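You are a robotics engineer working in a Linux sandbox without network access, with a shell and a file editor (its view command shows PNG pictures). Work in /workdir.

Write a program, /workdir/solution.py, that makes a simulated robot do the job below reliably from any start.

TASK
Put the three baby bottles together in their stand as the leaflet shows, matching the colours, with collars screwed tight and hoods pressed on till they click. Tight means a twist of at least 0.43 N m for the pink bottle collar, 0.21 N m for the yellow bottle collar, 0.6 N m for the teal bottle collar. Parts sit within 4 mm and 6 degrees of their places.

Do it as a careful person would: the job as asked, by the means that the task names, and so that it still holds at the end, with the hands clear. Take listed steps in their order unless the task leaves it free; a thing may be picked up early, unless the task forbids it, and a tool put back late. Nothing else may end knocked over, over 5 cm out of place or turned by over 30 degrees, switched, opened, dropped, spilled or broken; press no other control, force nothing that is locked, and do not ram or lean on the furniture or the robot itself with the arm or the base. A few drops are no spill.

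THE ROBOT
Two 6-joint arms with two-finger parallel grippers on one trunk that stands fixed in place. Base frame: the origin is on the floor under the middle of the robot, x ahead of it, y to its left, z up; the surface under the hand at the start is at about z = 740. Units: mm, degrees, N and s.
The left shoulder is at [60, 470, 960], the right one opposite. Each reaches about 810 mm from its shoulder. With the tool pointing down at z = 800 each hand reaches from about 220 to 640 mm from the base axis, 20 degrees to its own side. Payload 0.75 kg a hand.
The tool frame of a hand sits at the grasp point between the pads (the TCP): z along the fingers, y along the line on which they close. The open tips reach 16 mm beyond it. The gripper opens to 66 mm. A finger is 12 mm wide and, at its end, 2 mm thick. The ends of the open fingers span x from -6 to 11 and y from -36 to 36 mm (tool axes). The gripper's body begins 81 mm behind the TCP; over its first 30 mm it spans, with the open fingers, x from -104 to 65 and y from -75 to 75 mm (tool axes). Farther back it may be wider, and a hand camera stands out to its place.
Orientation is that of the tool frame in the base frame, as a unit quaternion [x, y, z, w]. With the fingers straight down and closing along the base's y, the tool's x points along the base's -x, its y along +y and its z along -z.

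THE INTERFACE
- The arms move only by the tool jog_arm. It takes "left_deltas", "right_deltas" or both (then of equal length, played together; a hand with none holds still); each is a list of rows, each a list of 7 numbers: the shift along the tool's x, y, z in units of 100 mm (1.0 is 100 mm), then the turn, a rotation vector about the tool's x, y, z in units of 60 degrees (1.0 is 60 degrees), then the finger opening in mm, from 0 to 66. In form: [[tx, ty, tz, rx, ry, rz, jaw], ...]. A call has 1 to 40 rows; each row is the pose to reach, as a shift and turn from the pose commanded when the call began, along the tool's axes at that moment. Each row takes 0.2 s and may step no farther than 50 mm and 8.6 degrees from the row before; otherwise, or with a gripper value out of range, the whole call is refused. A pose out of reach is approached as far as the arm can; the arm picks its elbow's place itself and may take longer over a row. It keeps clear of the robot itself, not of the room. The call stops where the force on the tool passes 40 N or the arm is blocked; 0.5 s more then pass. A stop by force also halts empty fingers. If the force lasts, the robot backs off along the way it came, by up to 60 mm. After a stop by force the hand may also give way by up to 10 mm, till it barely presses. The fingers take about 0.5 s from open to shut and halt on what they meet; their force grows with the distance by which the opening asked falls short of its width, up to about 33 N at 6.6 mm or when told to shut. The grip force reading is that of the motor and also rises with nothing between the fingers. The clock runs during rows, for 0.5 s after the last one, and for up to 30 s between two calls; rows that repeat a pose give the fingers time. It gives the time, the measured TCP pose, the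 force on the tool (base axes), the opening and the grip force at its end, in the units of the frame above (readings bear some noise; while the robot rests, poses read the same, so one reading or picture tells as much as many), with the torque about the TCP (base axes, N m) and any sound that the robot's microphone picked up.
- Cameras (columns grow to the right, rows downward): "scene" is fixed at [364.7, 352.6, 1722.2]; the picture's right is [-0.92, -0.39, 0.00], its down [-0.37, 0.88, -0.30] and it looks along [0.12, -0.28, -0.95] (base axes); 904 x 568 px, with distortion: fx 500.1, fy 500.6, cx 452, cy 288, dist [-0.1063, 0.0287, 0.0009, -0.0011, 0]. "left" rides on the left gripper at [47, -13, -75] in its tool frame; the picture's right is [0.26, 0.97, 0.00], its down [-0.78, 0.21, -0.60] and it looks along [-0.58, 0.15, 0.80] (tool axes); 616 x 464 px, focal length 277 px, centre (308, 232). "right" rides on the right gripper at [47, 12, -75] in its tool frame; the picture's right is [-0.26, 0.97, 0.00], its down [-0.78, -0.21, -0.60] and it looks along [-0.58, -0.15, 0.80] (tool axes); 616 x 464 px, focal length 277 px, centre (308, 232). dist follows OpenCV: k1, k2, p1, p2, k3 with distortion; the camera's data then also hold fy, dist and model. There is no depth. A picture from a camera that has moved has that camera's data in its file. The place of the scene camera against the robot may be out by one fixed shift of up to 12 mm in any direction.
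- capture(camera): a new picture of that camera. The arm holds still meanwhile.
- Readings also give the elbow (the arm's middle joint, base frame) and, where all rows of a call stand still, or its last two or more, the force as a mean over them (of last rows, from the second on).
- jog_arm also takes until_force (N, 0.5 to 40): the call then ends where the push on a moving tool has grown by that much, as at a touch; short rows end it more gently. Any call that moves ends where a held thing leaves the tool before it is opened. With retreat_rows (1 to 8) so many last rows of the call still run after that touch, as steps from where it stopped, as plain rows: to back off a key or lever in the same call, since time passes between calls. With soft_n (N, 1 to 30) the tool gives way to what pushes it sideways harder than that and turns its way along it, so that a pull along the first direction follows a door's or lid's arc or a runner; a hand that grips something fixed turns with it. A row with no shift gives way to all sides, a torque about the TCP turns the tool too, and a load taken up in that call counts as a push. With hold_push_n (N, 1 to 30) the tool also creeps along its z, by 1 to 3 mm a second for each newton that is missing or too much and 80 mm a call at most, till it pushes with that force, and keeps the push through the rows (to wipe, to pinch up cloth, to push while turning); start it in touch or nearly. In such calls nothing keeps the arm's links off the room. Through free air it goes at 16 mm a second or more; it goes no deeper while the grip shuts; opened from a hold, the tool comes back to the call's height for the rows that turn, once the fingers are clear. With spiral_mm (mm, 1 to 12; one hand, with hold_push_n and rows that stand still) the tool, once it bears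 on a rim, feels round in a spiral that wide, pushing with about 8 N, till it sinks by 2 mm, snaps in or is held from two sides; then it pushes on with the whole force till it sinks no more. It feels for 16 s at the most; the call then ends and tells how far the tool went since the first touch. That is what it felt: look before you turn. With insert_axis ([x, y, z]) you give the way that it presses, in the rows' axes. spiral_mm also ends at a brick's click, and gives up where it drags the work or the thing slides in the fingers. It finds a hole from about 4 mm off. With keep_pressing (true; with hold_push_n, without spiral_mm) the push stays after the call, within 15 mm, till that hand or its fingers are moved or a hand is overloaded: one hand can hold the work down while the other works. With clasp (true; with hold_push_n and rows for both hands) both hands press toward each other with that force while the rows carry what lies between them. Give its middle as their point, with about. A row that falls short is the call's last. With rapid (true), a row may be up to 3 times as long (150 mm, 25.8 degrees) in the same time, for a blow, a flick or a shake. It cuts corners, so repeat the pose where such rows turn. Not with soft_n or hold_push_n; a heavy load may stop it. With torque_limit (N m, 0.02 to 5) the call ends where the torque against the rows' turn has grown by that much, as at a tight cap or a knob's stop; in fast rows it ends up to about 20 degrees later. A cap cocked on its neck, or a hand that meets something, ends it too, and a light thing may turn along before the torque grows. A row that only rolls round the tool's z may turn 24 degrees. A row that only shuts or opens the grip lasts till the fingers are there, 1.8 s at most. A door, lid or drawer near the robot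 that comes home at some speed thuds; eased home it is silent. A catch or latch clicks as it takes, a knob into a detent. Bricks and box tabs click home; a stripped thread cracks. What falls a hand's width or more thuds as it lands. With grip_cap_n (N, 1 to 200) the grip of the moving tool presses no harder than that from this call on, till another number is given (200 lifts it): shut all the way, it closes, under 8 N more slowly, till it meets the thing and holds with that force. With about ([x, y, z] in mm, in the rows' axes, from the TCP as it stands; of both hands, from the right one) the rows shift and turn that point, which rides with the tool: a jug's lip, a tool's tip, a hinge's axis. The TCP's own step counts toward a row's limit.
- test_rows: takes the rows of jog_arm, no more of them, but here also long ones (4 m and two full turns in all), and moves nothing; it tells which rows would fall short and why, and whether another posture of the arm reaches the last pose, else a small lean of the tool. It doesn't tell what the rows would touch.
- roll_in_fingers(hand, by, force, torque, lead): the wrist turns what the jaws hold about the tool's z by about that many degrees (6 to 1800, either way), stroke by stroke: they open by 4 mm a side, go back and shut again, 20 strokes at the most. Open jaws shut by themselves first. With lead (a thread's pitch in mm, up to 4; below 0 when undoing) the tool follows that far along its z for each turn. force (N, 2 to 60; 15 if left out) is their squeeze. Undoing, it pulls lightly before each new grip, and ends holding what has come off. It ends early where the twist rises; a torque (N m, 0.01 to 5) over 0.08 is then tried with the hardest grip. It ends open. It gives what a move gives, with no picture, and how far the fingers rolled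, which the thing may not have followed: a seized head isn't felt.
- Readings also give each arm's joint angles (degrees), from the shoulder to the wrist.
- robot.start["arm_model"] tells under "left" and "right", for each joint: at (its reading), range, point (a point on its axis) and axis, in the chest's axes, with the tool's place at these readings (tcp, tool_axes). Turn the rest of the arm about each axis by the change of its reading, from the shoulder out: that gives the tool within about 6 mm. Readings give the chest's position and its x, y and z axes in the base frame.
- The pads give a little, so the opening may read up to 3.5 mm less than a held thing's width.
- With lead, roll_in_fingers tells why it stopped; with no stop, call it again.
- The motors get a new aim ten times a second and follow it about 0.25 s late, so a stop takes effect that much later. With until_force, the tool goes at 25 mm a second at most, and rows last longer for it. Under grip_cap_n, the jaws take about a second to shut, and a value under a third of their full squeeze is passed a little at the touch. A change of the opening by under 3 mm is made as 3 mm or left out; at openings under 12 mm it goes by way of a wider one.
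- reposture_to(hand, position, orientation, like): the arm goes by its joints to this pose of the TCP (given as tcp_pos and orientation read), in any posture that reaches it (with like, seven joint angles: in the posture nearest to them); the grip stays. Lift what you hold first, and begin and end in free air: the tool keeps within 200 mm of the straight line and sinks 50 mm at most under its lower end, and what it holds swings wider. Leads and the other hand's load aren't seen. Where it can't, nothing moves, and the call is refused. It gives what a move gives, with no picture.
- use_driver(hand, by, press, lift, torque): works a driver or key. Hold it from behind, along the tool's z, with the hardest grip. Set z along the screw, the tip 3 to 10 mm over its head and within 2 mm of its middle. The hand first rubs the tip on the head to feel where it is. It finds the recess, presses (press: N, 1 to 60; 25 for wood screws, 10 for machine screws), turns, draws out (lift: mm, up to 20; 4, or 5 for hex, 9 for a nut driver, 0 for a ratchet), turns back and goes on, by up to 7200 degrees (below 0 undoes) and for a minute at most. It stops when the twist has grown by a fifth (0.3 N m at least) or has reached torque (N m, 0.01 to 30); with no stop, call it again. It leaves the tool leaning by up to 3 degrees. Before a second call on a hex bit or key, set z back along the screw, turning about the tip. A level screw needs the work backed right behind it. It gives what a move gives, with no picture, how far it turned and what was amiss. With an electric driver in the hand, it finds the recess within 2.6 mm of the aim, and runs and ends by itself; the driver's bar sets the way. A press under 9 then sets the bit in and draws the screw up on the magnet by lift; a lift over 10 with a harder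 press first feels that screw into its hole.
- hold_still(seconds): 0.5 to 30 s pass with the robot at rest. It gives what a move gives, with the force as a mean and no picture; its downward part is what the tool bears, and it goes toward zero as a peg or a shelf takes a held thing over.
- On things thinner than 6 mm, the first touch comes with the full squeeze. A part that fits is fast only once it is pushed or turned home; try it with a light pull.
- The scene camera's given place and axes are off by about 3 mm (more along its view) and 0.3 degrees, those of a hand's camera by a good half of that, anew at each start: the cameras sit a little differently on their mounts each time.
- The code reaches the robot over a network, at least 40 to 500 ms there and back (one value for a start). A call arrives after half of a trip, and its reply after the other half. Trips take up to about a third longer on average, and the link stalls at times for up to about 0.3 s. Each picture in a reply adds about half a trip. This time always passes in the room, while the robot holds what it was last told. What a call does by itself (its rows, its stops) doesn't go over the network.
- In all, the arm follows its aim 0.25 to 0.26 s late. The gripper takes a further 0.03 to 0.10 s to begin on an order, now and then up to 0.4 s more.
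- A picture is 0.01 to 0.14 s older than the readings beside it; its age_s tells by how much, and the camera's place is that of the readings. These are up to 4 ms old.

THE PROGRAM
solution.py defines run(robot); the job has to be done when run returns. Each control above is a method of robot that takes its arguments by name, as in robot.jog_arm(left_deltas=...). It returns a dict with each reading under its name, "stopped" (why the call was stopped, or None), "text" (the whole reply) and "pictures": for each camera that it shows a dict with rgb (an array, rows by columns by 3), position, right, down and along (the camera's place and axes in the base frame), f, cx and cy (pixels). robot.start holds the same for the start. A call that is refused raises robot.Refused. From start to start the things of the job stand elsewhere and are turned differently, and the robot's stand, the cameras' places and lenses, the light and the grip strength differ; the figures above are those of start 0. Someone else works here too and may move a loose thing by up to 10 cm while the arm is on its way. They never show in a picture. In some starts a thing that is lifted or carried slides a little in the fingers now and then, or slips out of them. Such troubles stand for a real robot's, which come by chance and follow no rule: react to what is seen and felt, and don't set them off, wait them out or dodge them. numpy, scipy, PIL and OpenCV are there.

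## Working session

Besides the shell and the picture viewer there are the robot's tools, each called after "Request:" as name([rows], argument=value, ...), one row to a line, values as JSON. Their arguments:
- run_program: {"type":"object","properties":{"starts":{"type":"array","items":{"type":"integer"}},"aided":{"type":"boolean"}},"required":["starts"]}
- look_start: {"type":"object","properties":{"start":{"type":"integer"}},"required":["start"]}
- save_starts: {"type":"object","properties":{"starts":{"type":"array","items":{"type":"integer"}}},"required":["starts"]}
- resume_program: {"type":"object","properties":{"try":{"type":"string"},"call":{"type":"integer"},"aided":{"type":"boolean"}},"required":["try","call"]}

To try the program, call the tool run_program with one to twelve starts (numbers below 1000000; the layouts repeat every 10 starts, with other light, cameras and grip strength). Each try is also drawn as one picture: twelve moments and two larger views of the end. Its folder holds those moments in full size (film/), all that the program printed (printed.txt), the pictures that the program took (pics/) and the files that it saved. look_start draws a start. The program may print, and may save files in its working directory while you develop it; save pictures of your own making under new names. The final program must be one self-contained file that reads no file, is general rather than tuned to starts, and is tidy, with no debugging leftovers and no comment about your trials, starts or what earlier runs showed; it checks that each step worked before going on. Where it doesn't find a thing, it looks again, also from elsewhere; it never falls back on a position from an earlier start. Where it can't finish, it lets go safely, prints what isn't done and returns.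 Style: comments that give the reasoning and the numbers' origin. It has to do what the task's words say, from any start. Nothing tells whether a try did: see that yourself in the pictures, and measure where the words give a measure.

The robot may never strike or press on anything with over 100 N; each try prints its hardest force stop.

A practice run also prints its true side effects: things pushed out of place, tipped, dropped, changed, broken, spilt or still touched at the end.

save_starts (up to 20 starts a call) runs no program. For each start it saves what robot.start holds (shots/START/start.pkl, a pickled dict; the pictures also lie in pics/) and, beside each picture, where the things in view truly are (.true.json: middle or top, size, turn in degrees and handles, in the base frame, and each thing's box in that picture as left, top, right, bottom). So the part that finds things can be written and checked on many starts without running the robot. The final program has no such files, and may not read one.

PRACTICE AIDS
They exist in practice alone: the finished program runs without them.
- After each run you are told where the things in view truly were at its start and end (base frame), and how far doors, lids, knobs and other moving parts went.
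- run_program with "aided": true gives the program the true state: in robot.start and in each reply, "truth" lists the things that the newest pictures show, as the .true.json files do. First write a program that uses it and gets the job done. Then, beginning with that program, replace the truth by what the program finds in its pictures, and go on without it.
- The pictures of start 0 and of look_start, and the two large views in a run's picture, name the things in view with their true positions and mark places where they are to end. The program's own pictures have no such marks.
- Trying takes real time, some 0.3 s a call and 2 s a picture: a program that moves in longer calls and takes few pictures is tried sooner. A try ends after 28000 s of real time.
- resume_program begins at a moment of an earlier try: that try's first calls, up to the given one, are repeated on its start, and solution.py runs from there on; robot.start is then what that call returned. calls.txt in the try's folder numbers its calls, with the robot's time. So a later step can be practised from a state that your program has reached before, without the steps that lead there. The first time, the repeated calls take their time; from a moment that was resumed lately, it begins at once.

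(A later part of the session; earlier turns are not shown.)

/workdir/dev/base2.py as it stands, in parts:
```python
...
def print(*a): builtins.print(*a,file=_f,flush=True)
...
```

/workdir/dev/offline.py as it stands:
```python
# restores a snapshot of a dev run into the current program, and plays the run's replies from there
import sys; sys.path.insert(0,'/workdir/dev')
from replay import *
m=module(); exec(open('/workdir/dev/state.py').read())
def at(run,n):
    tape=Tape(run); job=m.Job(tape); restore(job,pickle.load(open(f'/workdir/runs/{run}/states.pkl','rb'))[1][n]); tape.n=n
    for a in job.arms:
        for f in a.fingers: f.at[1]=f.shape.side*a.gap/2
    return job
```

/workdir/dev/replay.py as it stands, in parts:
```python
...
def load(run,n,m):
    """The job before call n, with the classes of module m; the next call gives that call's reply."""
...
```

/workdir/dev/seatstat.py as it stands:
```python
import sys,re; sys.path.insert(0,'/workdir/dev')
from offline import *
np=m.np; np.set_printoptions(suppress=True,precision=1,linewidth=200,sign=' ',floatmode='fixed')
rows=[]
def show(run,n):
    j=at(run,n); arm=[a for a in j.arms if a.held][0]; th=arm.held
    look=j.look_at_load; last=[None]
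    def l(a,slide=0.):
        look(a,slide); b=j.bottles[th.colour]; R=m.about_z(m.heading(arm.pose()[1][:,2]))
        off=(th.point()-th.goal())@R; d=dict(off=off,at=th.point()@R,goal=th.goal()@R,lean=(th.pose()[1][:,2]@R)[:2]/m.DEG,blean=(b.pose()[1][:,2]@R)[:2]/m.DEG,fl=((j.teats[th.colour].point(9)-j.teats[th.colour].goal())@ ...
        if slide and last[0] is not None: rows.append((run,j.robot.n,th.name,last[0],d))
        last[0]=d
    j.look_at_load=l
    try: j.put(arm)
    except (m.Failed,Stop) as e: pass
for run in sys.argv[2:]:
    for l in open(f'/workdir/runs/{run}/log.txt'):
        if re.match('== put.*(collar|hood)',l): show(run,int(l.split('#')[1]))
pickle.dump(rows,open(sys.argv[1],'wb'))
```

```bash
cd /workdir && export OMP_NUM_THREADS=1; sed -i "s/d=dict(off=off,/d=dict(slant=j.slant(th)\/m.DEG,elbow=arm.q[2]\/m.DEG,off=off,/" dev/seatstat.py; (python3 dev/seatstat.py tmp/s1.pkl 039_start{1310,2311,3312,4313,5314,6315} & sleep 3; python3 dev/seatstat.py tmp/s2.pkl 039_start{7316,8317,9318,10319,11324,12329}; wait) 2>&1 | tail -5; cat > tmp/v.py <<'E'
import pickle,numpy as np,sys
rows=pickle.load(open('tmp/s1.pkl','rb'))+pickle.load(open('tmp/s2.pkl','rb'))
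f=lambda v:' '.join(f'{x:4.1f}' for x in v)
for run,n,name,a,b in rows:
    if 'collar' in name or b['off'][2]>2.8: print(run[-4:],n,name[0]+name.split()[1][0],round(a['slant']),round(a['elbow']),'pre',f(a['off'][:2]),'|fl',f(a['fl']),'|post',f(b['off']),'|mv',f((b['at']-a['at'])[:1]),'|dl',f((b['lean']-a['lean'])[:1]),'' if b['off'][2]<2.8 else 'X')
print([(round(a['slant']),round(a['elbow'])) for _,_,name,a,b in rows if 'hood' in name])
E
python3 tmp/v.py
```

```text
1310 183 pc 32 67 pre  0.0 -0.3 |fl  1.2 -0.3 |post -0.0  0.3  0.7 |mv  2.1 |dl -0.2 
1310 208 yc 32 55 pre -0.8 -0.5 |fl -0.7 -0.6 |post -0.2  0.2  0.9 |mv  3.8 |dl  0.4 
1310 235 tc 32 39 pre -1.3  0.8 |fl -0.6  0.7 |post -0.7  2.1  5.8 |mv  0.4 |dl  0.3 X
1310 244 tc 33 41 pre -0.7  0.1 |fl -0.7  0.7 |post  0.0  0.2  7.7 |mv  3.4 |dl -0.6 X
1310 255 tc 34 41 pre  0.2 -0.8 |fl -0.6  0.8 |post  0.7 -0.5  7.7 |mv  2.5 |dl  0.4 X
1310 263 tc 35 43 pre -0.4  1.0 |fl -0.6  0.8 |post  0.6  0.9  7.0 |mv  3.1 |dl  2.3 X
1310 272 tc 38 48 pre -1.4  0.0 |fl -0.5  0.8 |post -1.6 -0.1  5.5 |mv  2.6 |dl -0.8 X
1310 293 tc 38 48 pre -0.2  0.3 |fl -0.4  0.6 |post  0.3  0.3  7.1 |mv  2.1 |dl  1.8 X
1310 301 tc 41 52 pre -1.4  0.7 |fl -0.2  0.5 |post -0.2  0.0  0.8 |mv  2.9 |dl  0.3 
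2311 172 pc 25 59 pre -0.8  0.4 |fl -1.0  0.1 |post -0.2  0.2  0.7 |mv  2.1 |dl  0.7 
2311 193 yc 32 56 pre  0.3 -0.0 |fl  0.1 -0.2 |post -0.0 -0.1  0.8 |mv  1.5 |dl  0.9 
2311 217 tc 32 33 pre -0.4 -0.1 |fl -0.4 -0.1 |post  0.1 -0.2  0.6 |mv  2.0 |dl  0.4 
3312 179 pc 32 70 pre -0.0  0.7 |fl -0.1  1.1 |post  1.2  0.7  7.9 |mv  4.9 |dl  0.4 X
3312 187 pc 33 72 pre -0.4 -0.1 |fl -0.0 -0.0 |post -0.3 -0.6  7.9 |mv  2.1 |dl -0.7 X
3312 206 pc 34 72 pre -0.7 -0.3 |fl -0.5  1.1 |post  1.0  0.0  8.0 |mv  3.0 |dl  0.0 X
3312 226 pc 35 74 pre -0.5  1.1 |fl -0.2  1.1 |post -0.3  0.1  0.8 |mv  1.9 |dl  1.0 
3312 248 yc 32 60 pre -0.5  0.4 |fl -0.4 -0.0 |post -0.1 -0.2  0.6 |mv  2.4 |dl  0.1 
3312 268 tc 32 40 pre -0.7  0.5 |fl -0.6 -0.3 |post -0.4  1.2  5.7 |mv  6.4 |dl -1.0 X
3312 278 tc 32 39 pre -0.4  0.2 |fl -0.8  0.0 |post -0.2 -0.1  0.8 |mv  2.0 |dl  0.2 
4313 168 pc 32 70 pre -0.5  0.2 |fl  0.5  0.6 |post  0.0  0.1  0.8 |mv  1.1 |dl  0.2 
4313 193 yc 32 59 pre -1.1  0.1 |fl -0.7  0.2 |post -0.2 -0.1  0.9 |mv  0.2 |dl  0.3 
4313 216 tc 32 37 pre -0.8  0.2 |fl -0.4  0.1 |post -0.1 -0.0  0.7 |mv  1.0 |dl  0.7 
5314 196 pc 32 70 pre -1.0  0.9 |fl -0.9  0.8 |post -0.5 -0.1  0.7 |mv  2.6 |dl  0.3 
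5314 228 yc 33 58 pre -0.7  0.3 |fl -0.4  0.8 |post -0.4 -0.1  1.0 |mv  2.0 |dl  0.6 
5314 249 tc 31 33 pre -0.2  0.4 |fl -0.3  0.1 |post -0.4  0.1  0.8 |mv  0.1 |dl  0.2 
5314 434 ph 26 59 pre  0.3  0.4 |fl  0.5 -0.3 |post  1.4  0.4  5.6 |mv  1.0 |dl  0.1 X
6315 190 pc 32 69 pre -0.2 -0.5 |fl -0.4 -0.6 |post -0.2  0.0  0.8 |mv  0.3 |dl  0.6 
6315 210 yc 32 57 pre -0.6  0.0 |fl -0.3  0.8 |post -1.0  0.3  5.2 |mv  2.2 |dl -1.3 X
6315 222 yc 32 55 pre -0.1  0.1 |fl -0.7  0.3 |post  0.0 -0.4  1.0 |mv  2.1 |dl  0.4 
6315 247 tc 32 36 pre -0.5 -0.4 |fl -0.9  0.1 |post -0.1 -0.0  1.0 |mv  0.3 |dl  0.3 
7316 177 pc 32 69 pre -0.3 -0.1 |fl  0.4  0.1 |post  0.0  0.2  0.7 |mv  0.6 |dl  0.5 
7316 206 tc 33 47 pre -0.5 -0.5 |fl -0.4 -0.7 |post -0.2 -0.1  0.7 |mv -0.9 |dl  0.2 
7316 233 yc 32 59 pre -0.3  0.2 |fl  0.2  1.0 |post  0.0 -0.1  0.6 |mv  1.0 |dl  0.5 
7316 435 th 32 41 pre  0.0  0.0 |fl -0.2 -0.9 |post  3.1  0.3  5.4 |mv  1.3 |dl -2.1 X
8317 189 pc 32 70 pre -1.0 -0.5 |fl -0.4 -0.3 |post -0.1  0.2  0.8 |mv  2.2 |dl  0.5 
8317 212 yc 33 58 pre -0.9 -0.4 |fl -1.0 -0.0 |post -0.1  0.2  0.8 |mv  4.5 |dl  0.1 
8317 235 tc 33 40 pre -0.2  0.1 |fl  0.0  0.2 |post -0.1 -0.1  0.9 |mv  2.9 |dl  0.1 
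9318 180 yc 33 54 pre  0.1 -0.5 |fl  0.5  0.2 |post  1.1 -0.2  7.6 |mv  0.9 |dl  0.6 X
9318 209 yc 34 56 pre -1.0 -0.1 |fl -0.1 -0.0 |post -0.3 -0.0  1.0 |mv  2.7 |dl  0.5 
9318 237 pc 32 66 pre  0.4  0.5 |fl  1.0  0.0 |post  1.3  0.6  6.4 |mv  4.5 |dl -0.6 X
9318 260 pc 33 66 pre -0.2  0.1 |fl  0.2  0.3 |post -0.2  0.0  1.0 |mv  1.4 |dl  0.5 
9318 286 tc 33 34 pre -0.9 -0.5 |fl -0.4 -0.2 |post -0.6 -1.0  5.7 |mv  0.5 |dl -0.4 X
9318 302 tc 33 33 pre -0.8 -0.1 |fl  0.0 -0.0 |post -0.4  0.0  1.1 |mv  2.7 |dl  0.5 
0319 174 tc 32 69 pre -0.2 -0.4 |fl -0.6 -1.0 |post  0.1  0.0  0.6 |mv  1.8 |dl  0.2 
0319 196 yc 32 55 pre -0.8 -0.5 |fl -0.4 -1.1 |post -0.3 -0.1  0.9 |mv  3.9 |dl -0.1 
0319 223 pc 32 33 pre -0.6 -0.8 |fl -0.8 -0.6 |post  0.8 -1.8  6.3 |mv  7.8 |dl -1.1 X
0319 232 pc 32 32 pre -0.8  0.6 |fl  0.0  0.0 |post  0.6  1.2  7.9 |mv  3.5 |dl -0.1 X
0319 247 pc 33 34 pre -0.2 -1.4 |fl  0.1 -1.2 |post  0.6 -2.1  6.3 |mv  4.2 |dl -0.8 X
0319 266 pc 33 33 pre  0.0 -0.3 |fl  0.2 -1.2 |post -0.2 -0.2  0.8 |mv  3.8 |dl  0.5 
1324 179 pc 32 67 pre  0.7  0.5 |fl  0.9  0.8 |post  1.4  0.5  6.5 |mv  2.5 |dl -0.6 X
1324 186 pc 32 67 pre -0.1  0.4 |fl  0.0 -0.0 |post -0.6  0.2  1.0 |mv  1.7 |dl  0.4 
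1324 206 yc 29 50 pre -0.4 -0.1 |fl  0.4 -0.3 |post -0.5 -0.1  0.8 |mv  3.9 |dl  0.3 
1324 231 tc 32 34 pre -0.7 -0.0 |fl -0.7  0.4 |post -0.5 -0.1  1.1 |mv  2.7 |dl  0.3 
2329 188 tc 32 69 pre -0.8  0.2 |fl  0.3 -0.3 |post  0.0 -0.0  0.7 |mv  2.9 |dl  0.2 
2329 209 yc 32 56 pre -0.8  0.6 |fl -0.5 -0.1 |post -0.3  1.1  6.0 |mv  3.5 |dl -0.9 X
2329 222 yc 32 56 pre -1.0 -0.1 |fl -0.3  0.1 |post -0.3 -0.1  0.9 |mv  2.2 |dl  0.3 
2329 244 pc 32 32 pre -0.5 -0.1 |fl -0.7  0.4 |post -0.1 -0.5  7.2 |mv -0.8 |dl  1.5 X
2329 262 pc 34 37 pre -1.3 -0.2 |fl -0.5  0.4 |post -0.3 -1.3  7.6 |mv  4.2 |dl  1.0 X
2329 270 pc 36 39 pre -0.3 -1.4 |fl -0.2 -0.0 |post -0.1 -0.3  0.9 |mv  4.7 |dl -0.0 
[(33, 52), (32, 63), (30, 28), (32, 50), (31, 63), (31, 19), (31, 32), (30, 53), (32, 67), (31, 52), (31, 65), (32, 31), (32, 53), (26, 59), (28, 57), (31, 28), (29, 48), (30, 62), (32, 28), (32, 41), (32, 39), (32, 57), (32, 64), (31, 53), (31, 65), (32, 32), (32, 49), (33, 64), (32, 25), (32, 64), (29, 46), (31, 26), (32, 53), (31, 62), (32, 29), (27, 58), (31, 47), (31, 21)]
```

```bash
cd /workdir && wc -l src/* && cat src/d_arm.py
```

```text
    82 src/a_head.py
   213 src/b_shapes.py
    73 src/c_belief.py
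   244 src/d_arm.py
   263 src/e_vision.py
   205 src/f_world.py
   146 src/g_moves.py
   122 src/h_find.py
   206 src/i_stand.py
   251 src/j_parts.py
   193 src/k_job.py
  1998 total


# ------------------------------------------------------------------------------------------------------------- arms

class Arm:
    """One arm: its kinematics, what the pictures have taught about its errors, and its moves.

    Joint angles are kept in a plain z-y-y-z-y-z form, which has a closed inverse. `read` are the angles at the
    motors, `q` the true ones.
    """
    # Friction lets a joint rest anywhere in a band round its aim. Half widths and middles of these bands, measured by
    # moving each joint to and fro: a constant part, and a part per mm of the lever of the hand's weight.
    BAND, BAND_BY_LEVER = np.array([.135, .32, .39, .14, .19, .14]) * DEG, np.array([0, 1.55, 0, 0, 0, 0]) * DEG / 1000
    DROOP, DROOP_BY_LEVER = np.array([0, -.22, .2, 0, 0, 0]) * DEG, np.array([0, 3, .6, 3.2, 1.1, 0]) * DEG / 1000
    STIFFNESS = np.array([43, 165, 200, 10, 37, 10.4]) * 1000       # N mm a radian, from pressing on a fixed thing
    # Sigmas of the errors; together they make the 2 to 6 degrees by which the hand may differ from its reading.
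    OFFSET = np.array([1.5, 1.5, 1.5, 2.5, 2.5, 2.5]) * DEG
    SAG = np.array([0, 1, 1, 2, 2, 0]) * DEG / 1000
    PLAY = np.array([.06, .06, .06, .15, .15, .15]) * DEG
    PLAY_TRAVEL = 10 * DEG          # a joint forgets its play over about this much travel

    def __init__(self, robot, belief, name):
        self.robot, self.belief, self.name = robot, belief, name
        model = robot.start['arm_model'][name]
        chest, origin = np.transpose(robot.start['chest axes']), robot.start['chest position']
        self.used = [i for i, (low, high) in enumerate(model['range']) if high > low]
        points = np.array(model['point'])[self.used] @ chest.T + origin
        tcp = chest @ model['tcp'] + origin
        self.shoulder = points[1]
        self.links = norm(np.diff([points[1], points[2], points[4], tcp], axis=0))
        # Errors, learnt from pictures: joint offsets, sag per lever arm, play that comes and goes, shift of the base.
        self.errors = np.zeros(21)
        self.offset, self.sag, self.play, self.shift = np.split(self.errors, [6, 12, 18])
        self.columns = belief.enrol(self, np.r_[self.OFFSET, self.SAG, self.PLAY, 4, 4, 3])
        q = self.inverse(tcp, chest @ np.transpose(model['tool_axes']))
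        self.sign = np.sign(np.sum(self.chain(q)[3] * (np.array(model['axis'])[self.used] @ chest.T), axis=1))
        self.zero = q - self.sign * np.radians(model['at'])[self.used]
        self.limits = np.sort(self.zero + self.sign * np.radians(model['range'])[self.used].T, axis=0)
        self.lag = np.zeros(6)          # where each joint stands in its friction band
        self.moves = 0                  # free moves that have borne this out since the robot last chose its own aim
        self.leeway = 4.                # the robot lets the hand's model this far into its platform's; see `jog`
        self.jaw = 66.
        self.read = q
        side = -1 if name == 'left' else 1
        self.palm = palm_shape(side)
        self.link_shapes = [link_shape(length) for length in self.links[:2]]
        self.fingers = [Body(belief, 'finger', Finger(y)).put(self, (0, 0, 0), np.eye(3), 0, 0) for y in (-1, 1)]
        self.skins = [self.palm.skin(14)] + [finger.shape.skin(6) for finger in self.fingers]
        self.held, self.heard = None, ''
        self.note(robot.start)

    def chain(self, q):
        """TCP, tool axes, and a point on and the direction of each joint axis, for one or many postures."""
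        q = np.asarray(q)
        frame, point, points, axes = np.eye(3), self.shoulder + np.zeros(q.shape[:-1] + (3,)), [], []
        for i, length in enumerate((0, self.links[0], self.links[1], 0, 0, self.links[2])):
            pitch = i in (1, 2, 4)
            frame = frame @ (about_y if pitch else about_z)(q[..., i])
            points.append(point)
            axes.append(frame[..., 1 if pitch else 2])
            point = point + length * frame[..., 2]
        return point, frame, np.stack(points, -2), np.stack(axes, -2)

    def jacobian(self, q):
        tcp, _, points, axes = self.chain(q)
        return np.concatenate([np.cross(axes, tcp[..., None, :] - points), axes], -1).swapaxes(-1, -2)

    def inverse(self, tcp, axes):
        """The elbow-up posture with the forearm rolled least; nan where the pose is out of reach."""
        upper, fore, hand = self.links
        wrist = tcp - hand * axes[..., 2] - self.shoulder - self.shift
        span = norm(wrist)
        bend = (span ** 2 - upper ** 2 - fore ** 2) / (2 * upper * fore)
        elbow = np.arccos(np.where(abs(bend) <= 1, bend, np.nan))
        lean = np.arccos(wrist[..., 2] / span) - np.arctan2(fore * np.sin(elbow), upper + fore * np.cos(elbow))
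        waist = heading(wrist)
        rest = (about_z(waist) @ about_y(np.nan_to_num(lean + elbow))).swapaxes(-1, -2) @ axes
        roll = (heading(rest[..., 2]) + np.pi / 2) % np.pi - np.pi / 2
        rest = about_z(-roll) @ rest
        pitch = np.arctan2(rest[..., 0, 2], rest[..., 2, 2])
        return np.stack([waist, lean, elbow, roll, pitch, np.arctan2(rest[..., 1, 0], rest[..., 1, 1])], -1)

    def allows(self, q, spare=2 * DEG):
        """Whether postures are within the joints' ranges, and clear of the stretched elbow's singularity."""
        return ((q > self.limits[0] + spare) & (q < self.limits[1] - spare)).all(-1) & (q[..., 2] > 16 * DEG)

    def bearing(self, point):
        return heading(point - self.shoulder)

    def error(self, q):
        """True minus read joint angles. A joint sags with the lever of the hand's weight about it."""
        return self.offset + self.sag * self.jacobian(q)[..., 2, :] + self.play * self.memory(q)

    def memory(self, q):
        return np.exp(-abs(q - self.read) / self.PLAY_TRAVEL)

    def nudge(self, correction):
        self.errors += correction

    def motion(self, point):
        """As Body.motion, for the hand."""
        joints = self.jacobian(self.q)
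        joints[:3] += skew(self.pose()[0] - point) @ joints[3:]
        jac = np.zeros((6, len(self.belief.cov)))
        jac[:, self.columns] = np.c_[joints, joints * self.jacobian(self.read)[2], joints, np.eye(6, 3)]
        return jac

    def solids(self):
        """The arm's own pieces as (shape, position, axes, owner)."""
        q = self.q
        joints = self.chain(q)[2] + self.shift
        links = [(shape, joints[i], about_z(q[0]) @ about_y(q[1:i + 1].sum()), self)
                 for i, shape in zip((1, 2), self.link_shapes)]
        return links + [(self.palm, *self.pose(), self)] + [(f.shape, *f.pose(), f) for f in self.fingers]

    @property
    def q(self):
        return self.read + self.error(self.read)

    def pose(self, q=None):
        tcp, axes = self.chain(self.q if q is None else q)[:2]
        return tcp + self.shift, axes

    def note(self, reply):
        """Takes in a reply. Joint and tool readings are both rounded, so the two are averaged by their steps."""
        get = lambda key: np.array(reply[f'{self.name}_{key}'], float)
        q = self.zero + self.sign * np.radians(get('joint angles'))[self.used]
        tcp, axes = self.chain(q)[:2]
        miss = np.r_[get('tcp_pos') - tcp, turn_vector(Rotation.from_quat(get('orientation')).as_matrix() @ axes.T)]
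        weight = 1 / np.repeat([.15, .055 * DEG], 3)
        jac = self.jacobian(q) * weight[:, None]
        q = q + np.linalg.solve(jac.T @ jac + np.eye(6) / (.03 * DEG) ** 2, jac.T @ (weight * miss))
        kept, play, cov = self.memory(q), np.arange(12, 18) + self.columns.start, self.belief.cov
        self.play *= kept
        cov[play] *= kept[:, None]
        cov[:, play] *= kept
        cov[play, play] += (1 - kept ** 2) * self.PLAY ** 2
        self.read = q
        self.force, self.torque, self.gap = get('wrist_force'), get('wrist_torque'), float(get('finger_gap'))
        self.reply = reply
        for finger in self.fingers:
            finger.at[1] = finger.shape.side * self.gap / 2

    def jog(self, rows, **options):
        """Returns why the call ended early, or None."""
        self.note(self.robot.jog_arm(**{f'{self.name}_deltas': np.asarray(rows, float).tolist()}, **options))
        self.heard += ''.join(line for line in self.reply['text'].splitlines() if line.startswith('heard'))
        if "meet the robot's body" in self.reply['text']:
            self.leeway = max(self.leeway - 3, -5)      # so the same way is not planned again
        return self.reply['stopped'] or ('out of reach' if 'out of reach' in self.reply['text'] else None)

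    def command(self, aims, **options):
        """Sends motor aims as rows. Returns why the call ended early, or None."""
        start, start_axes = self.chain(self.aim)[:2]
        tcp, axes = self.chain(aims)[:2]
        rows = np.c_[(tcp - start) @ start_axes / 100, turn_vector(start_axes.T @ axes) / (60 * DEG),
                     np.full(len(aims), self.jaw)]
        stopped = self.jog(rows, **options)
        # After a stop the robot aims at where it stands.
        self.lag = self.read - (self.read if stopped else aims[-1]) - self.band(self.read)[1]
        self.moves *= not stopped
        return stopped

    def follow(self, path, free=True):
        """Runs through true postures, aiming ahead of each joint by its friction band."""
        before, lag, aims = self.read, self.lag, [self.aim]
        wanted = path - self.error(path)
        # A joint with under 0.4 mm to do is aimed at the middle of its band, where its friction holds it still.
        busy = abs(wanted - before).max(0) > .04 * DEG
        for q, step in zip(wanted, np.diff(np.vstack([before, wanted]), axis=0)):
            band, middle = self.band(q)
            lag = busy * np.clip(lag - 12 * step, -band, band)      # the aim crosses a band 12 times as fast
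            aims.extend(self.sweep(aims[-1], q - lag - middle, 1.35))
        for piece in np.array_split(aims[1:] + aims[-1:], 1 + len(aims) // 40):
            stopped = self.command(piece)
            if stopped:
                return stopped
        if free:
            # A joint that has moved trails by its band. Each call misses by about 1 mm, so this is averaged.
            self.moves += 1
            moved = (abs(lag) >= band) & ((self.read - before) * np.sign(lag) < -.25 * DEG)
            self.lag += (np.where(moved, lag, np.clip(self.lag, -band, band)) - self.lag) / min(self.moves, 6)
        return None

    def leap(self, q):
        """Goes to a near posture by the joints; rows, being poses, cannot steer a wrist that is straight."""
        aim = q - self.error(q) - self.band(q)[1]
        tcp, axes = self.chain(aim)[:2]
        like = np.zeros(7)
        like[self.used] = np.degrees(self.sign * (aim - self.zero))
        self.note(self.robot.reposture_to(hand=self.name, position=tcp.tolist(), like=like.tolist(),
                                          orientation=Rotation.from_matrix(axes).as_quat().tolist()))
        self.lag = self.read - aim - self.band(self.read)[1]
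        return self.reply['stopped']

    def sink(self, depth, force, stir=0.):
        """Creeps straight down till the hand pushes with that force. Unlike a move, this adds no scatter.

        With `stir`, the hand meanwhile circles out to that radius and back, which finds a hole that it just misses.
        """
        rates, before = np.linalg.solve(self.jacobian(self.q), np.r_[-UP, 0, 0, 0]), self.read
        way = unit(self.jacobian(self.aim)[:3] @ rates) @ self.chain(self.aim)[1]
        t = np.linspace(0, 1, 36 if stir else min(int(4 + 2 * depth / force), 40))      # 2.5 mm a second and newton
        spiral = turn(np.outer(6 * np.pi * t, way)) @ unit(np.cross(way, [0, 1, 0]))
        spiral *= stir * np.minimum(1.2 * t, 6 * (1 - t))[:, None]
        stopped = self.jog(np.c_[spiral / 100, np.tile([0, 0, 0, self.jaw], (len(t), 1))],
                           hold_push_n=force, insert_axis=way.tolist())
        band = self.band(self.read)[0]
        trailing = abs(rates * (self.chain(self.read)[0] - self.chain(before)[0])[2]) > band
        self.lag, self.moves = np.where(trailing, -np.sign(rates) * band, self.lag), 0
        return stopped

    def line(self, start, tcp, axes, step=15.):
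        """Postures along a straight line from the posture start to a pose."""
        first, first_axes = self.pose(start)
        swing = turn_vector(axes @ first_axes.T)
        count = int(max(norm(tcp - first) / step, norm(swing) / (4 * DEG))) + 1
        t = np.arange(1, count + 1)[:, None] / count
        return self.inverse(first + t * (tcp - first), turn(t * swing) @ first_axes)

    def sweep(self, start, end, size=1.):
        """Postures along a straight line of the joints; steps of size 1 take the tool up to 30 mm and 6 degrees."""
        tcp, axes = self.chain(np.linspace(start, end, 21))[:2]
        turns = norm(turn_vector(axes[1:] @ axes[:-1].swapaxes(1, 2)))
        count = int(20 / size * max(norm(np.diff(tcp, axis=0)).max() / 30, turns.max() / (6 * DEG))) + 1
        return np.linspace(start, end, count + 1)[1:]

    @property
    def aim(self):
        return self.read - self.lag - self.band(self.read)[1]

    def band(self, q):
        lever = -self.jacobian(q)[2]
        return self.BAND + self.BAND_BY_LEVER * abs(lever), self.DROOP + self.DROOP_BY_LEVER * lever

    def grip(self, jaw, force=200):
        self.jaw, before = jaw, self.read
        self.jog([[0, 0, 0, 0, 0, 0, jaw]] * 3, grip_cap_n=force)
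        self.lag = self.lag + self.read - before

    def roll(self, angle, step, **options):
        """Turns the last joint alone, clockwise as the hand looks; `step` is the turn per row."""
        count = int(np.ceil(abs(angle) / step))
        return self.command(self.aim + np.outer(np.arange(1, count + 1) / count, np.eye(6)[5] * angle), **options)
```

```bash
cd /workdir && cat src/g_moves.py
```

```text
# ----------------------------------------------------------------------------------------------------------- moving

class Mover(World):
    """Moves that keep clear of all that is known."""
    FAR = 40.                       # clearances are not worked out beyond this
    MARGIN = 18.                    # on the way: the arm cuts corners and sags by up to a centimetre

    def other(self, arm):
        return self.left if arm is self.right else self.right

    def room(self, points, ignore=(), radii=0.):
        """For points[pose, point]: each pose's clearance from the solids."""
        least = np.full(points.shape[:2], self.FAR) + radii
        for shape, at, axes, owner in self.solids():
            if owner not in ignore:
                near = norm(points - (at + axes @ shape.middle)) - shape.radius < least
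                if near.any():
                    least[near] = np.minimum(least[near], shape.distance((points[near] - at) @ axes))
        return (least - radii).min(1)

    def clearance(self, arm, postures, jaw=None, ignore=(), load=True):
        """For each posture: how far the hand, its load and the forearm are from all else."""
        shape, postures = postures.shape[:-1], postures.reshape(-1, 6)
        half = np.array([0, (max(arm.jaw, arm.gap) if jaw is None else jaw) / 2, 0])
        skin = np.vstack([arm.skins[0], arm.skins[1] - half, arm.skins[2] + half])
        # The robot keeps off its own platform by its readings, not by where the hand truly is.
        tcp, axes = arm.chain(postures - arm.error(postures))[:2]
        allowed = PLATFORM.distance(tcp[:, None] + skin @ axes.swapaxes(1, 2)).min(1) + arm.leeway
        if arm.held and load:
            skin = np.vstack([skin, arm.held.at + arm.held.skin @ arm.held.axes.T])
        tcp, axes, joints, _ = arm.chain(postures)
        hand = tcp[:, None] + skin @ axes.swapaxes(1, 2)
        forearm = joints[:, 2:3] + np.linspace(0, 1, 9)[:, None] * (joints[:, 4:5] - joints[:, 2:3])
        radii = np.r_[np.zeros(hand.shape[1]), np.full(9, 42.)]
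        ignore = (arm, *arm.fingers, arm.held, *ignore)
        return np.minimum(self.room(np.hstack([hand, forearm]) + arm.shift, ignore, radii), allowed).reshape(shape)

    def unhindered(self, arm, thing):
        """What a plan need not keep clear of: the thing itself, and the other arm, which will make way."""
        return [thing, self.other(arm), *self.other(arm).fingers]

    def raised(self, arm, q, height):
        """The posture so much higher, drawn back toward the shoulder as far as the reach demands."""
        tcp, axes = arm.pose(q)
        back = np.outer(np.arange(0, 200, 10), about_z(q[0])[:, 0])
        postures = arm.inverse(tcp + height * UP - back, axes)
        return postures[np.argmax(arm.allows(postures))]

    def travel(self, arm, goal):
        """Goes to a posture by the lowest route that is clear."""
        start = arm.q
        if not arm.allows(goal, 0):
            raise Failed(f'the {arm.name} arm cannot reach')
        if abs(goal - start).max() < 1.5 * DEG and abs(arm.jaw - arm.gap) < 3:
            return None
        ends = self.clearance(arm, np.array([start, goal]))
        routes = [[]]
        for height in (30, 60, 100, 150):
            up, over = self.raised(arm, start, height), self.raised(arm, goal, height)
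            routes += [[up], [over], [up, over]]
        routes += [[up, self.rest(arm), over]]
        # The margin grows with the distance from either end; failing all routes, a third of it has to do.
        for share, vias in product((1, 1 / 3), routes):
            if np.isnan(vias).any():
                continue
            path = np.vstack([arm.sweep(a, b) for a, b in zip([start, *vias], [*vias, goal])] + [goal])
            apart = norm(arm.pose(path)[0][:, None] - arm.pose(np.array([start, goal]))[0])
            margin = np.minimum((ends + share * apart / 4).min(1) - 1, share * self.MARGIN)
            if (self.clearance(arm, path) > margin).all():
                return self.go(arm, path)
        raise Failed(f'the {arm.name} arm has no clear way')

    def go(self, arm, path, free=True):
        if not arm.allows(path, 0).all():
            raise Failed(f'the {arm.name} arm cannot reach')
        while len(path):
            bent = np.r_[abs(path[:-1, 4]) > 10 * DEG, True]
            count = np.argmin(np.r_[bent, False]) or np.argmax(bent) + 1
            stopped = arm.follow(path[:count], free) if bent[0] else arm.leap(path[count - 1])
            if stopped:
                raise Failed(f'the {arm.name} arm was stopped: {stopped}')
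            path = path[count:]

    def shift(self, arm, tcp, axes=None, step=12., within=np.inf):
        """A short straight move; made again while friction leaves the hand farther off than `within`."""
        axes = arm.pose()[1] if axes is None else axes
        for _ in range(3):
            self.go(arm, arm.line(arm.q, tcp, axes, step))
            if norm(arm.pose()[0] - tcp) < within:
                break

    def rest(self, arm):
        """High beside the trays, out of the scene camera's way."""
        point = arm.shoulder + [240, 30 * np.sign(arm.shoulder[1]), 60]
        return arm.inverse(point, pointing(arm.bearing(point), 0))

    def park(self, arm):
        self.travel(arm, self.rest(arm))

    def withdraw(self, arm, distance):
        """Draws the hand back along its fingers, as far as its reach lets it."""
        tcp, axes = arm.pose()
        path = arm.line(arm.q, tcp - distance * axes[:, 2] + 5 * UP, axes, 12.)
        self.go(arm, leading(path, arm.allows(path)))

    def inspect(self, arm, target, yaw, tilt, distance, lowest=930.):
        """Brings the hand's camera to look at a point, as nearly from this heading, tilt and distance as it can.

        Gives whether there was such a place; if not, the hand stays where it is.
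        """
        offs = np.mgrid[-60:61:15, -30:21:10, -60:91:30].reshape(3, -1).T
        offs = offs[np.argsort(norm(offs / [20, 12, 50]), kind='stable')]
        axes = pointing(yaw + offs[:, 0] * DEG, tilt + offs[:, 1] * DEG)
        # The fingers hide the lower half of the picture; the middle of the upper half is 14 degrees off their line.
        aimed = arm.camera.at + np.outer(distance + offs[:, 2], about_y(-14 * DEG) @ UP)
        tcp = target - (axes @ aimed[..., None])[..., 0]
        postures = arm.inverse(tcp, axes)
        for q in postures[arm.allows(postures, 6 * DEG) & (tcp[:, 2] > lowest) & (self.strain(postures) < 3)]:
            if self.clearance(arm, q, 66) > 30:
                arm.jaw = arm.jaw if arm.held else 66.
                self.travel(arm, q)
                return True
        return False

    @staticmethod
    def strain(q):
        """A cost for postures that steer badly: elbow nearly straight or shut, wrist nearly straight or rolled."""
        q = abs(np.nan_to_num(q)) / DEG
        return (np.maximum(50 - q[..., 2], 0) ** 2 / 300 + np.maximum(q[..., 2] - 125, 0) / 3
                + np.maximum(25 - q[..., 4], 0) / 4 + np.maximum(q[..., 3] - 55, 0) / 8)

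    def choose(self, arm, tcp, axes, cost, way, jaw, ignore=(), least=2., wanted=10.):
        """Index and cost of the best pose among many, or None and inf. `way` are offsets that must be clear too."""
        postures = arm.inverse(tcp[:, None] + way, axes[:, None])
        smooth = abs(np.diff(np.nan_to_num(postures), axis=1)).max((1, 2)) < 40 * DEG
        cost = np.where(arm.allows(postures).all(1) & smooth, cost + self.strain(postures).max(1), np.inf)
        best, best_cost = None, np.inf
        for i in np.argsort(cost):
            if cost[i] >= best_cost:
                break
            room = self.clearance(arm, postures[i], jaw, ignore, load=False).min()
            if room > least and cost[i] + max(wanted - room, 0) / 2 < best_cost:
                best, best_cost = i, cost[i] + max(wanted - room, 0) / 2
        return best, best_cost
```

```bash
cd /workdir && cat src/j_parts.py
```

```text
# ----------------------------------------------------------------------------------------------- taking and putting

class Handling(NamedTuple):
    """How a kind of part is taken and put in its seat. The lengths follow from its outline and from its fit's play."""
    depth: float                    # the point between the pads, this far beyond the TCP, goes on the part's axis ...
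    height: float                   # ... this far above its base ...
    width: float                    # ... where it is so wide
    jaw: float                      # opening on the way to it
    force: float                    # squeeze in N; the rubber teat and the thin hood get little
    gaps: tuple                     # least and most opening of a sound hold
    slants: tuple                   # degrees between the fingers and its axis, the best first; more gives more reach
    hover: float                    # heights above its seat: where it is clear of what it goes on, ...
    poise: float                    # ... where it is some 5 mm short of touching, ...
    home: float                     # ... and below which it is in, so that it may be let go
    aim: float                      # how well it must be centred there
    drift: float = 0.               # how far the joints' friction leads it off along the fingers as it is lowered

    @property
    def pad(self):
        return np.array([3.5, 0, self.depth])


HANDLING = dict(bottle=Handling(0, 80, 54, 66, 30, (48, 56), (20, 30, 40, 50), 55, 35, 6, 1.),
                teat=Handling(10, 20, 25, 48, 10, (10, 34), (20, 30, 10, 40), 30, 13, 3, .9),
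                collar=Handling(10, 9.5, 47.4, 64, 20, (42, 49), (32, 25, 40, 18), 52, 15, 3, .5, .5),
                hood=Handling(4, 24, 45.1, 64, 11, (38, 48), (32, 25, 40, 18), 44, 13, 2.5, .5))


class Fitter(Setter):
    # Further slants for a part that has fallen over; below zero the hand has its camera on the other side.
    STEEP = (50, -30, -45, 60, -60, 75)
    CROSSWISE = (90, 110, -110, -130, 140, -145, 150)       # these can only turn it and lay it down again

    def grips(self, arm, thing, slant):
        """The best tool axes for taking a part at this slant and their cost, or None and inf."""
        how, own = HANDLING[thing.kind], thing.pose()[1]
        level = heading(own[2]) if abs(own[2, 2]) < .99 else 0      # from this side the pads are level with each other
        axes = own @ pointing(level + np.arange(0, 360, 15) * DEG, slant * DEG)
        axes = axes[(abs(axes[:, 2, 1]) < .2) & (axes[:, 2, 2] < -.4)]
        if not len(axes):
            return None, np.inf
        back = -axes[:, None, :, 2] * np.linspace(self.back_off(thing), 0, 4)[:, None]
        way = np.concatenate([back, np.tile(np.outer([15, 35], UP), (len(axes), 1, 1))], axis=1)
        i, cost = self.choose(arm, thing.point(how.height) - axes @ how.pad, axes, self.twist(arm, thing.point(), axes),
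                              way, how.jaw, self.unhindered(arm, thing), .5, 8.)
        return None if i is None else axes[i], cost

    @staticmethod
    def twist(arm, point, axes):
        """A cost for fingers that do not close square to the arm."""
        return 2 * abs(wrap(heading(axes[..., 1]) - np.pi / 2 - arm.bearing(point)))

    @staticmethod
    def back_off(thing):
        """From this far back the open fingers are well clear of a part, and the camera sees all of it."""
        return thing.shape.height - HANDLING[thing.kind].height + 45

    def placing(self, arm, thing, slant, grip):
        """The best tool axes for seating a part whose base is at `grip` in the tool's frame, and their cost."""
        how, goal = HANDLING[thing.kind], thing.goal()
        axes = pointing(arm.bearing(goal) + np.arange(0, 360, 15) * DEG, slant)
        i, cost = self.choose(arm, goal - axes @ grip, axes, self.twist(arm, goal, axes),
                              np.outer([0, 15, how.hover], UP), how.jaw, self.unhindered(arm, thing), 2., 12.)
        return None if i is None else axes[i], cost

    def plan_grip(self, arm, thing):
        """Tool axes for taking a part, such that it can then go straight to its seat, and their cost."""
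        how, best, best_cost = HANDLING[thing.kind], None, np.inf
        for rank, slant in enumerate(how.slants + self.STEEP):
            rank *= 2 if rank >= len(how.slants) else 1
            if rank >= best_cost:
                break
            axes, cost = self.grips(arm, thing, slant)
            if rank + cost < best_cost:
                grip = how.pad - how.height * pointing(0, slant * DEG)[2]
                cost += rank + self.placing(arm, thing, slant * DEG, grip)[1]
                if cost < best_cost:
                    best, best_cost = axes, cost
        return best, best_cost

    def take(self, arm, thing, axes):
        how = HANDLING[thing.kind]
        target = lambda: thing.point(how.height) - axes @ how.pad
        planned, arm.jaw = target(), how.jaw
        self.travel(arm, arm.inverse(planned - self.back_off(thing) * axes[:, 2], axes))
        for short, within in ((20, np.inf), (0, 2.)):
            self.look(arm.camera)
            if thing.missed or short and not thing.seen or norm(target() - planned) > 8:
                raise Failed(f'the {thing.name} is not where it was', thing)
            self.shift(arm, target() - short * axes[:, 2], axes, 8., within)
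        arm.grip(0, how.force)
        if not how.gaps[0] < arm.gap < how.gaps[1]:
            raise Failed(f'the fingers missed the {thing.name}', thing)
        # The pads centre the part and square it up between them.
        tcp, axes = arm.pose()
        at, lean = (thing.point() - tcp) @ axes, thing.pose()[1][:, 2] @ axes
        arm.held = thing.put(arm, at * [1, 0, 1], about_y(np.arctan2(lean[0], lean[2])), (1.5, .5, 1.5), (1, 2, 1),
                             how.pad)
        width = how.width if arm.gap < how.width else 2 * thing.shape.half[0]    # a teat may be caught by its flange
        thing.shape.squash[1] = min((arm.gap + 1.3) / width, 1)                 # the pads give by 1.3 mm
        self.shift(arm, tcp + 35 * UP, step=8.)

    def release(self, arm):
        thing = arm.held
        arm.grip(HANDLING[thing.kind].jaw)
        thing.put(None, *thing.pose(), 3, 3)
        thing.shape.squash[1], arm.held = 1, None

    @staticmethod
    def slant(thing):
        """The angle between a held part's axis and the fingers."""
        return np.arctan2(-thing.axes[0, 2], -thing.axes[2, 2])

    @staticmethod
    def line_up(arm, point, axes):
        """The tool's pose, near these axes, that has the held part upright with its base at a point."""
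        lean = np.cross(axes @ arm.held.axes[:, 2], UP)
        axes = turn(lean) @ axes if norm(lean) > .7 * DEG else axes     # less is not worth stirring the wrist for
        return point - axes @ arm.held.at, axes

    def centre(self, arm, point, within):
        """Brings the held part's base to a point from above, again and again till the scatter leaves it right there."""
        for tries in range(15):
            tcp, axes = self.line_up(arm, point, arm.pose()[1])
            above = arm.line(arm.q, tcp + 5 * UP, axes, 6.)
            if not arm.allows(above).all() or abs(above[-1, 4]) < 12 * DEG:
                raise Failed(f'the {arm.held.name} has to be gripped anew')
            self.go(arm, np.vstack([above, arm.line(above[-1], tcp, axes, 3.)]))
            if norm((arm.held.point() - point)[:2]) < within + .04 * tries:
                break

    def jostled(self, colour, lean):
        """After a touch the stand may have slid, and the bottle and its teat may be anywhere within their play."""
        self.stand.loosen((1, 1, 0), (0, 0, .4))
        for part, play in ((self.bottles[colour], .7), (self.teats[colour], 1.)):
            if part.seated:
                part.put(part.base, part.seat, np.eye(3), (play, play, .3), (lean, lean, 0))

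    def look_at_load(self, arm, slide=0.):
        """Looks at the held part with both hands' cameras. It may have slid by so many mm and thrice the degrees."""
        thing = arm.held
        how = HANDLING[thing.kind]
        thing.loosen(slide * np.array([1, .2, 1]), slide * np.array([.3, 3, .3]), how.pad)
        self.look(arm.camera, self.other(arm).camera)
        if not thing.seen or not how.gaps[0] < arm.gap < how.gaps[1]:
            raise Failed(f'the {thing.name} is not in the fingers as it was')

    def try_seat(self, arm, aside):
        """Centres the held part over its seat and lowers it with a light touch. Gives whether it has gone in.

        `aside` shifts the aim, in units of the accuracy that the part needs.
        """
        thing = arm.held
        how, bottle, teat = HANDLING[thing.kind], self.bottles[thing.colour], self.teats[thing.colour]
        aside = how.aim * aside - how.drift * unit(arm.pose()[1][:, 2] * [1, 1, 0])
        # A collar has to pass the teat's flange and then the neck, so it is aimed midway between the two.
        flange = lambda: (teat.point(9) - teat.goal()) * [.5, .5, 0] * (thing.kind == 'collar')
        point = lambda: thing.goal() + how.poise * UP + flange() + aside
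        height = lambda: (thing.point() - thing.goal())[2]
        for _ in range(3):
            self.centre(arm, point(), how.aim)
            self.look_at_load(arm)
            if not thing.base.seen:
                raise Failed(f'the {thing.base.name} is not where it was', thing.base)
            if height() < how.home + 2 or norm((thing.point() - point())[:2]) < how.aim + .3:
                break
        arm.sink(how.poise, 3)
        # A well has under a millimetre of play. Stirring only helps there: a bottle would sway along with the hand.
        for _ in range(2):
            if thing.kind == 'bottle' and height() > how.home:
                arm.sink(height(), 3, stir=4.5)
        self.jostled(thing.colour, 1.5)
        self.look_at_load(arm, 1.)
        self.jostled(thing.colour, .3)
        if 'snap' in arm.heard or height() < how.home and thing.pose()[1][2, 2] > np.cos(8 * DEG):
            return True
        # As it is lifted for another try, a collar may yet catch the thread and take the bottle along.
        self.shift(arm, arm.pose()[0] + 15 * UP, step=5.)
        bottle.loosen((0, 0, 8 * (thing.kind == 'collar')), 0)
        return False

    def put(self, arm):
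        """Carries the held part to its seat, leaves it there, and sees that it sits right."""
        thing = arm.held
        axes, _ = self.placing(arm, thing, self.slant(thing), thing.at)
        if axes is None:
            raise Failed(f'the seat of the {thing.name} cannot be reached')
        self.travel(arm, arm.inverse(*self.line_up(arm, thing.goal() + HANDLING[thing.kind].hover * UP, axes)))
        self.look_at_load(arm, 1.)
        if not thing.base.seen:
            raise Failed(f'the {thing.base.name} is not where it was', thing.base)
        arm.heard = ''
        # The pictures may be off by about as much as the fit allows, so later tries go round the seat's middle.
        if not any(self.try_seat(arm, aside) for aside in (0, 0, *ring(1.6, 0, 6)[[0, 2, 4, 1, 3, 5]])):
            raise Failed(f'the {thing.name} does not go in')
        if thing.kind == 'hood' and 'snap' in arm.heard:    # the easiest fits go home under that touch
            self.clicked.add(thing.colour)
        self.release(arm)
        thing.put(thing.base, thing.seat, np.eye(3), (1, 1, 2), (3, 3, 0))
        self.withdraw(arm, self.back_off(thing))
        self.look(arm.camera, self.other(arm).camera)
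        if not thing.seen or not thing.fits(*thing.pose()):
            raise Failed(f'the {thing.name} is not seated', thing)

    def set_down(self, arm):
        """Lays the held part on a free spot: upright, or on its side across the arm's way, or however it can."""
        thing = arm.held
        how, slant = HANDLING[thing.kind], self.slant(thing)
        x, y, yaw = mesh(np.arange(270, 600, 40), np.arange(-520, 521, 40), np.arange(0, 360, 30) * DEG)
        spots = np.c_[x, y, np.full(len(x), TABLE_Z)]
        ignore = (TABLE, thing, arm, *arm.fingers)
        free = self.room(spots[:, None] + ring(thing.shape.radius + 15, 6, 8), ignore) > 20
        spots, yaw = spots[free], yaw[free]
        # At 450 mm from the shoulder the hand can lean to either side. The stand may have been moved by 100 mm.
        awkward = abs(norm((spots - arm.shoulder)[:, :2]) - 450) / 40
        awkward += np.maximum(140 - self.stand.shape.distance((spots - self.stand.at) @ self.stand.axes), 0) / 15
        for tilt in (0, np.sign(slant) * thing.FALLEN[thing.kind][0] * DEG, slant - 20 * DEG):
            axes = pointing(yaw, slant - tilt)
            low = ((thing.at + thing.shape.corners @ thing.axes.T) @ axes[0, 2]).min()
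            tcp = spots - axes @ (thing.at + thing.axes @ thing.shape.middle) * [1, 1, 0] - low * UP
            cost = awkward + norm(tcp - arm.pose()[0]) / 200
            cost += 4 * abs(np.cos(yaw - arm.bearing(spots))) if tilt else self.twist(arm, spots, axes)
            i = self.choose(arm, tcp, axes, cost, np.outer([0, 40], UP), how.jaw)[0] if axes[0, 2, 2] < -.45 else None
            if i is not None:
                self.travel(arm, arm.inverse(tcp[i] + 40 * UP, axes[i]))
                self.shift(arm, tcp[i] + 25 * UP, axes[i], 8.)      # it may hang lower than believed
                arm.sink(35, 2)
                self.release(arm)
                return self.withdraw(arm, self.back_off(thing))
        raise Failed(f'there is no place to set the {thing.name} down')

    def fit_part(self, arm, parts):
        """Seats the handiest of these parts. The other arm steps in where it must; failing both, a part is turned."""
        for arm in (arm, self.other(arm)):
            axes, _, thing = min(((*self.plan_grip(arm, thing), thing) for thing in parts), key=lambda plan: plan[1])
            if axes is not None:
                self.watch(self.other(arm))
                self.take(arm, thing, axes)
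                return self.put(arm)
        plans = [(cost + abs(slant) / 20, arm, thing, axes) for arm in self.arms for thing in parts
                 for slant in (0, *HANDLING[thing.kind].slants, *self.STEEP, *self.CROSSWISE)
                 for axes, cost in [self.grips(arm, thing, slant)]]
        _, arm, thing, axes = min(plans, key=lambda plan: plan[0])
        if axes is None:
            raise Failed(f'the {thing.name} cannot be reached', thing)
        self.park(self.other(arm))
        self.take(arm, thing, axes)
        self.set_down(arm)
        return self.find(thing)
```

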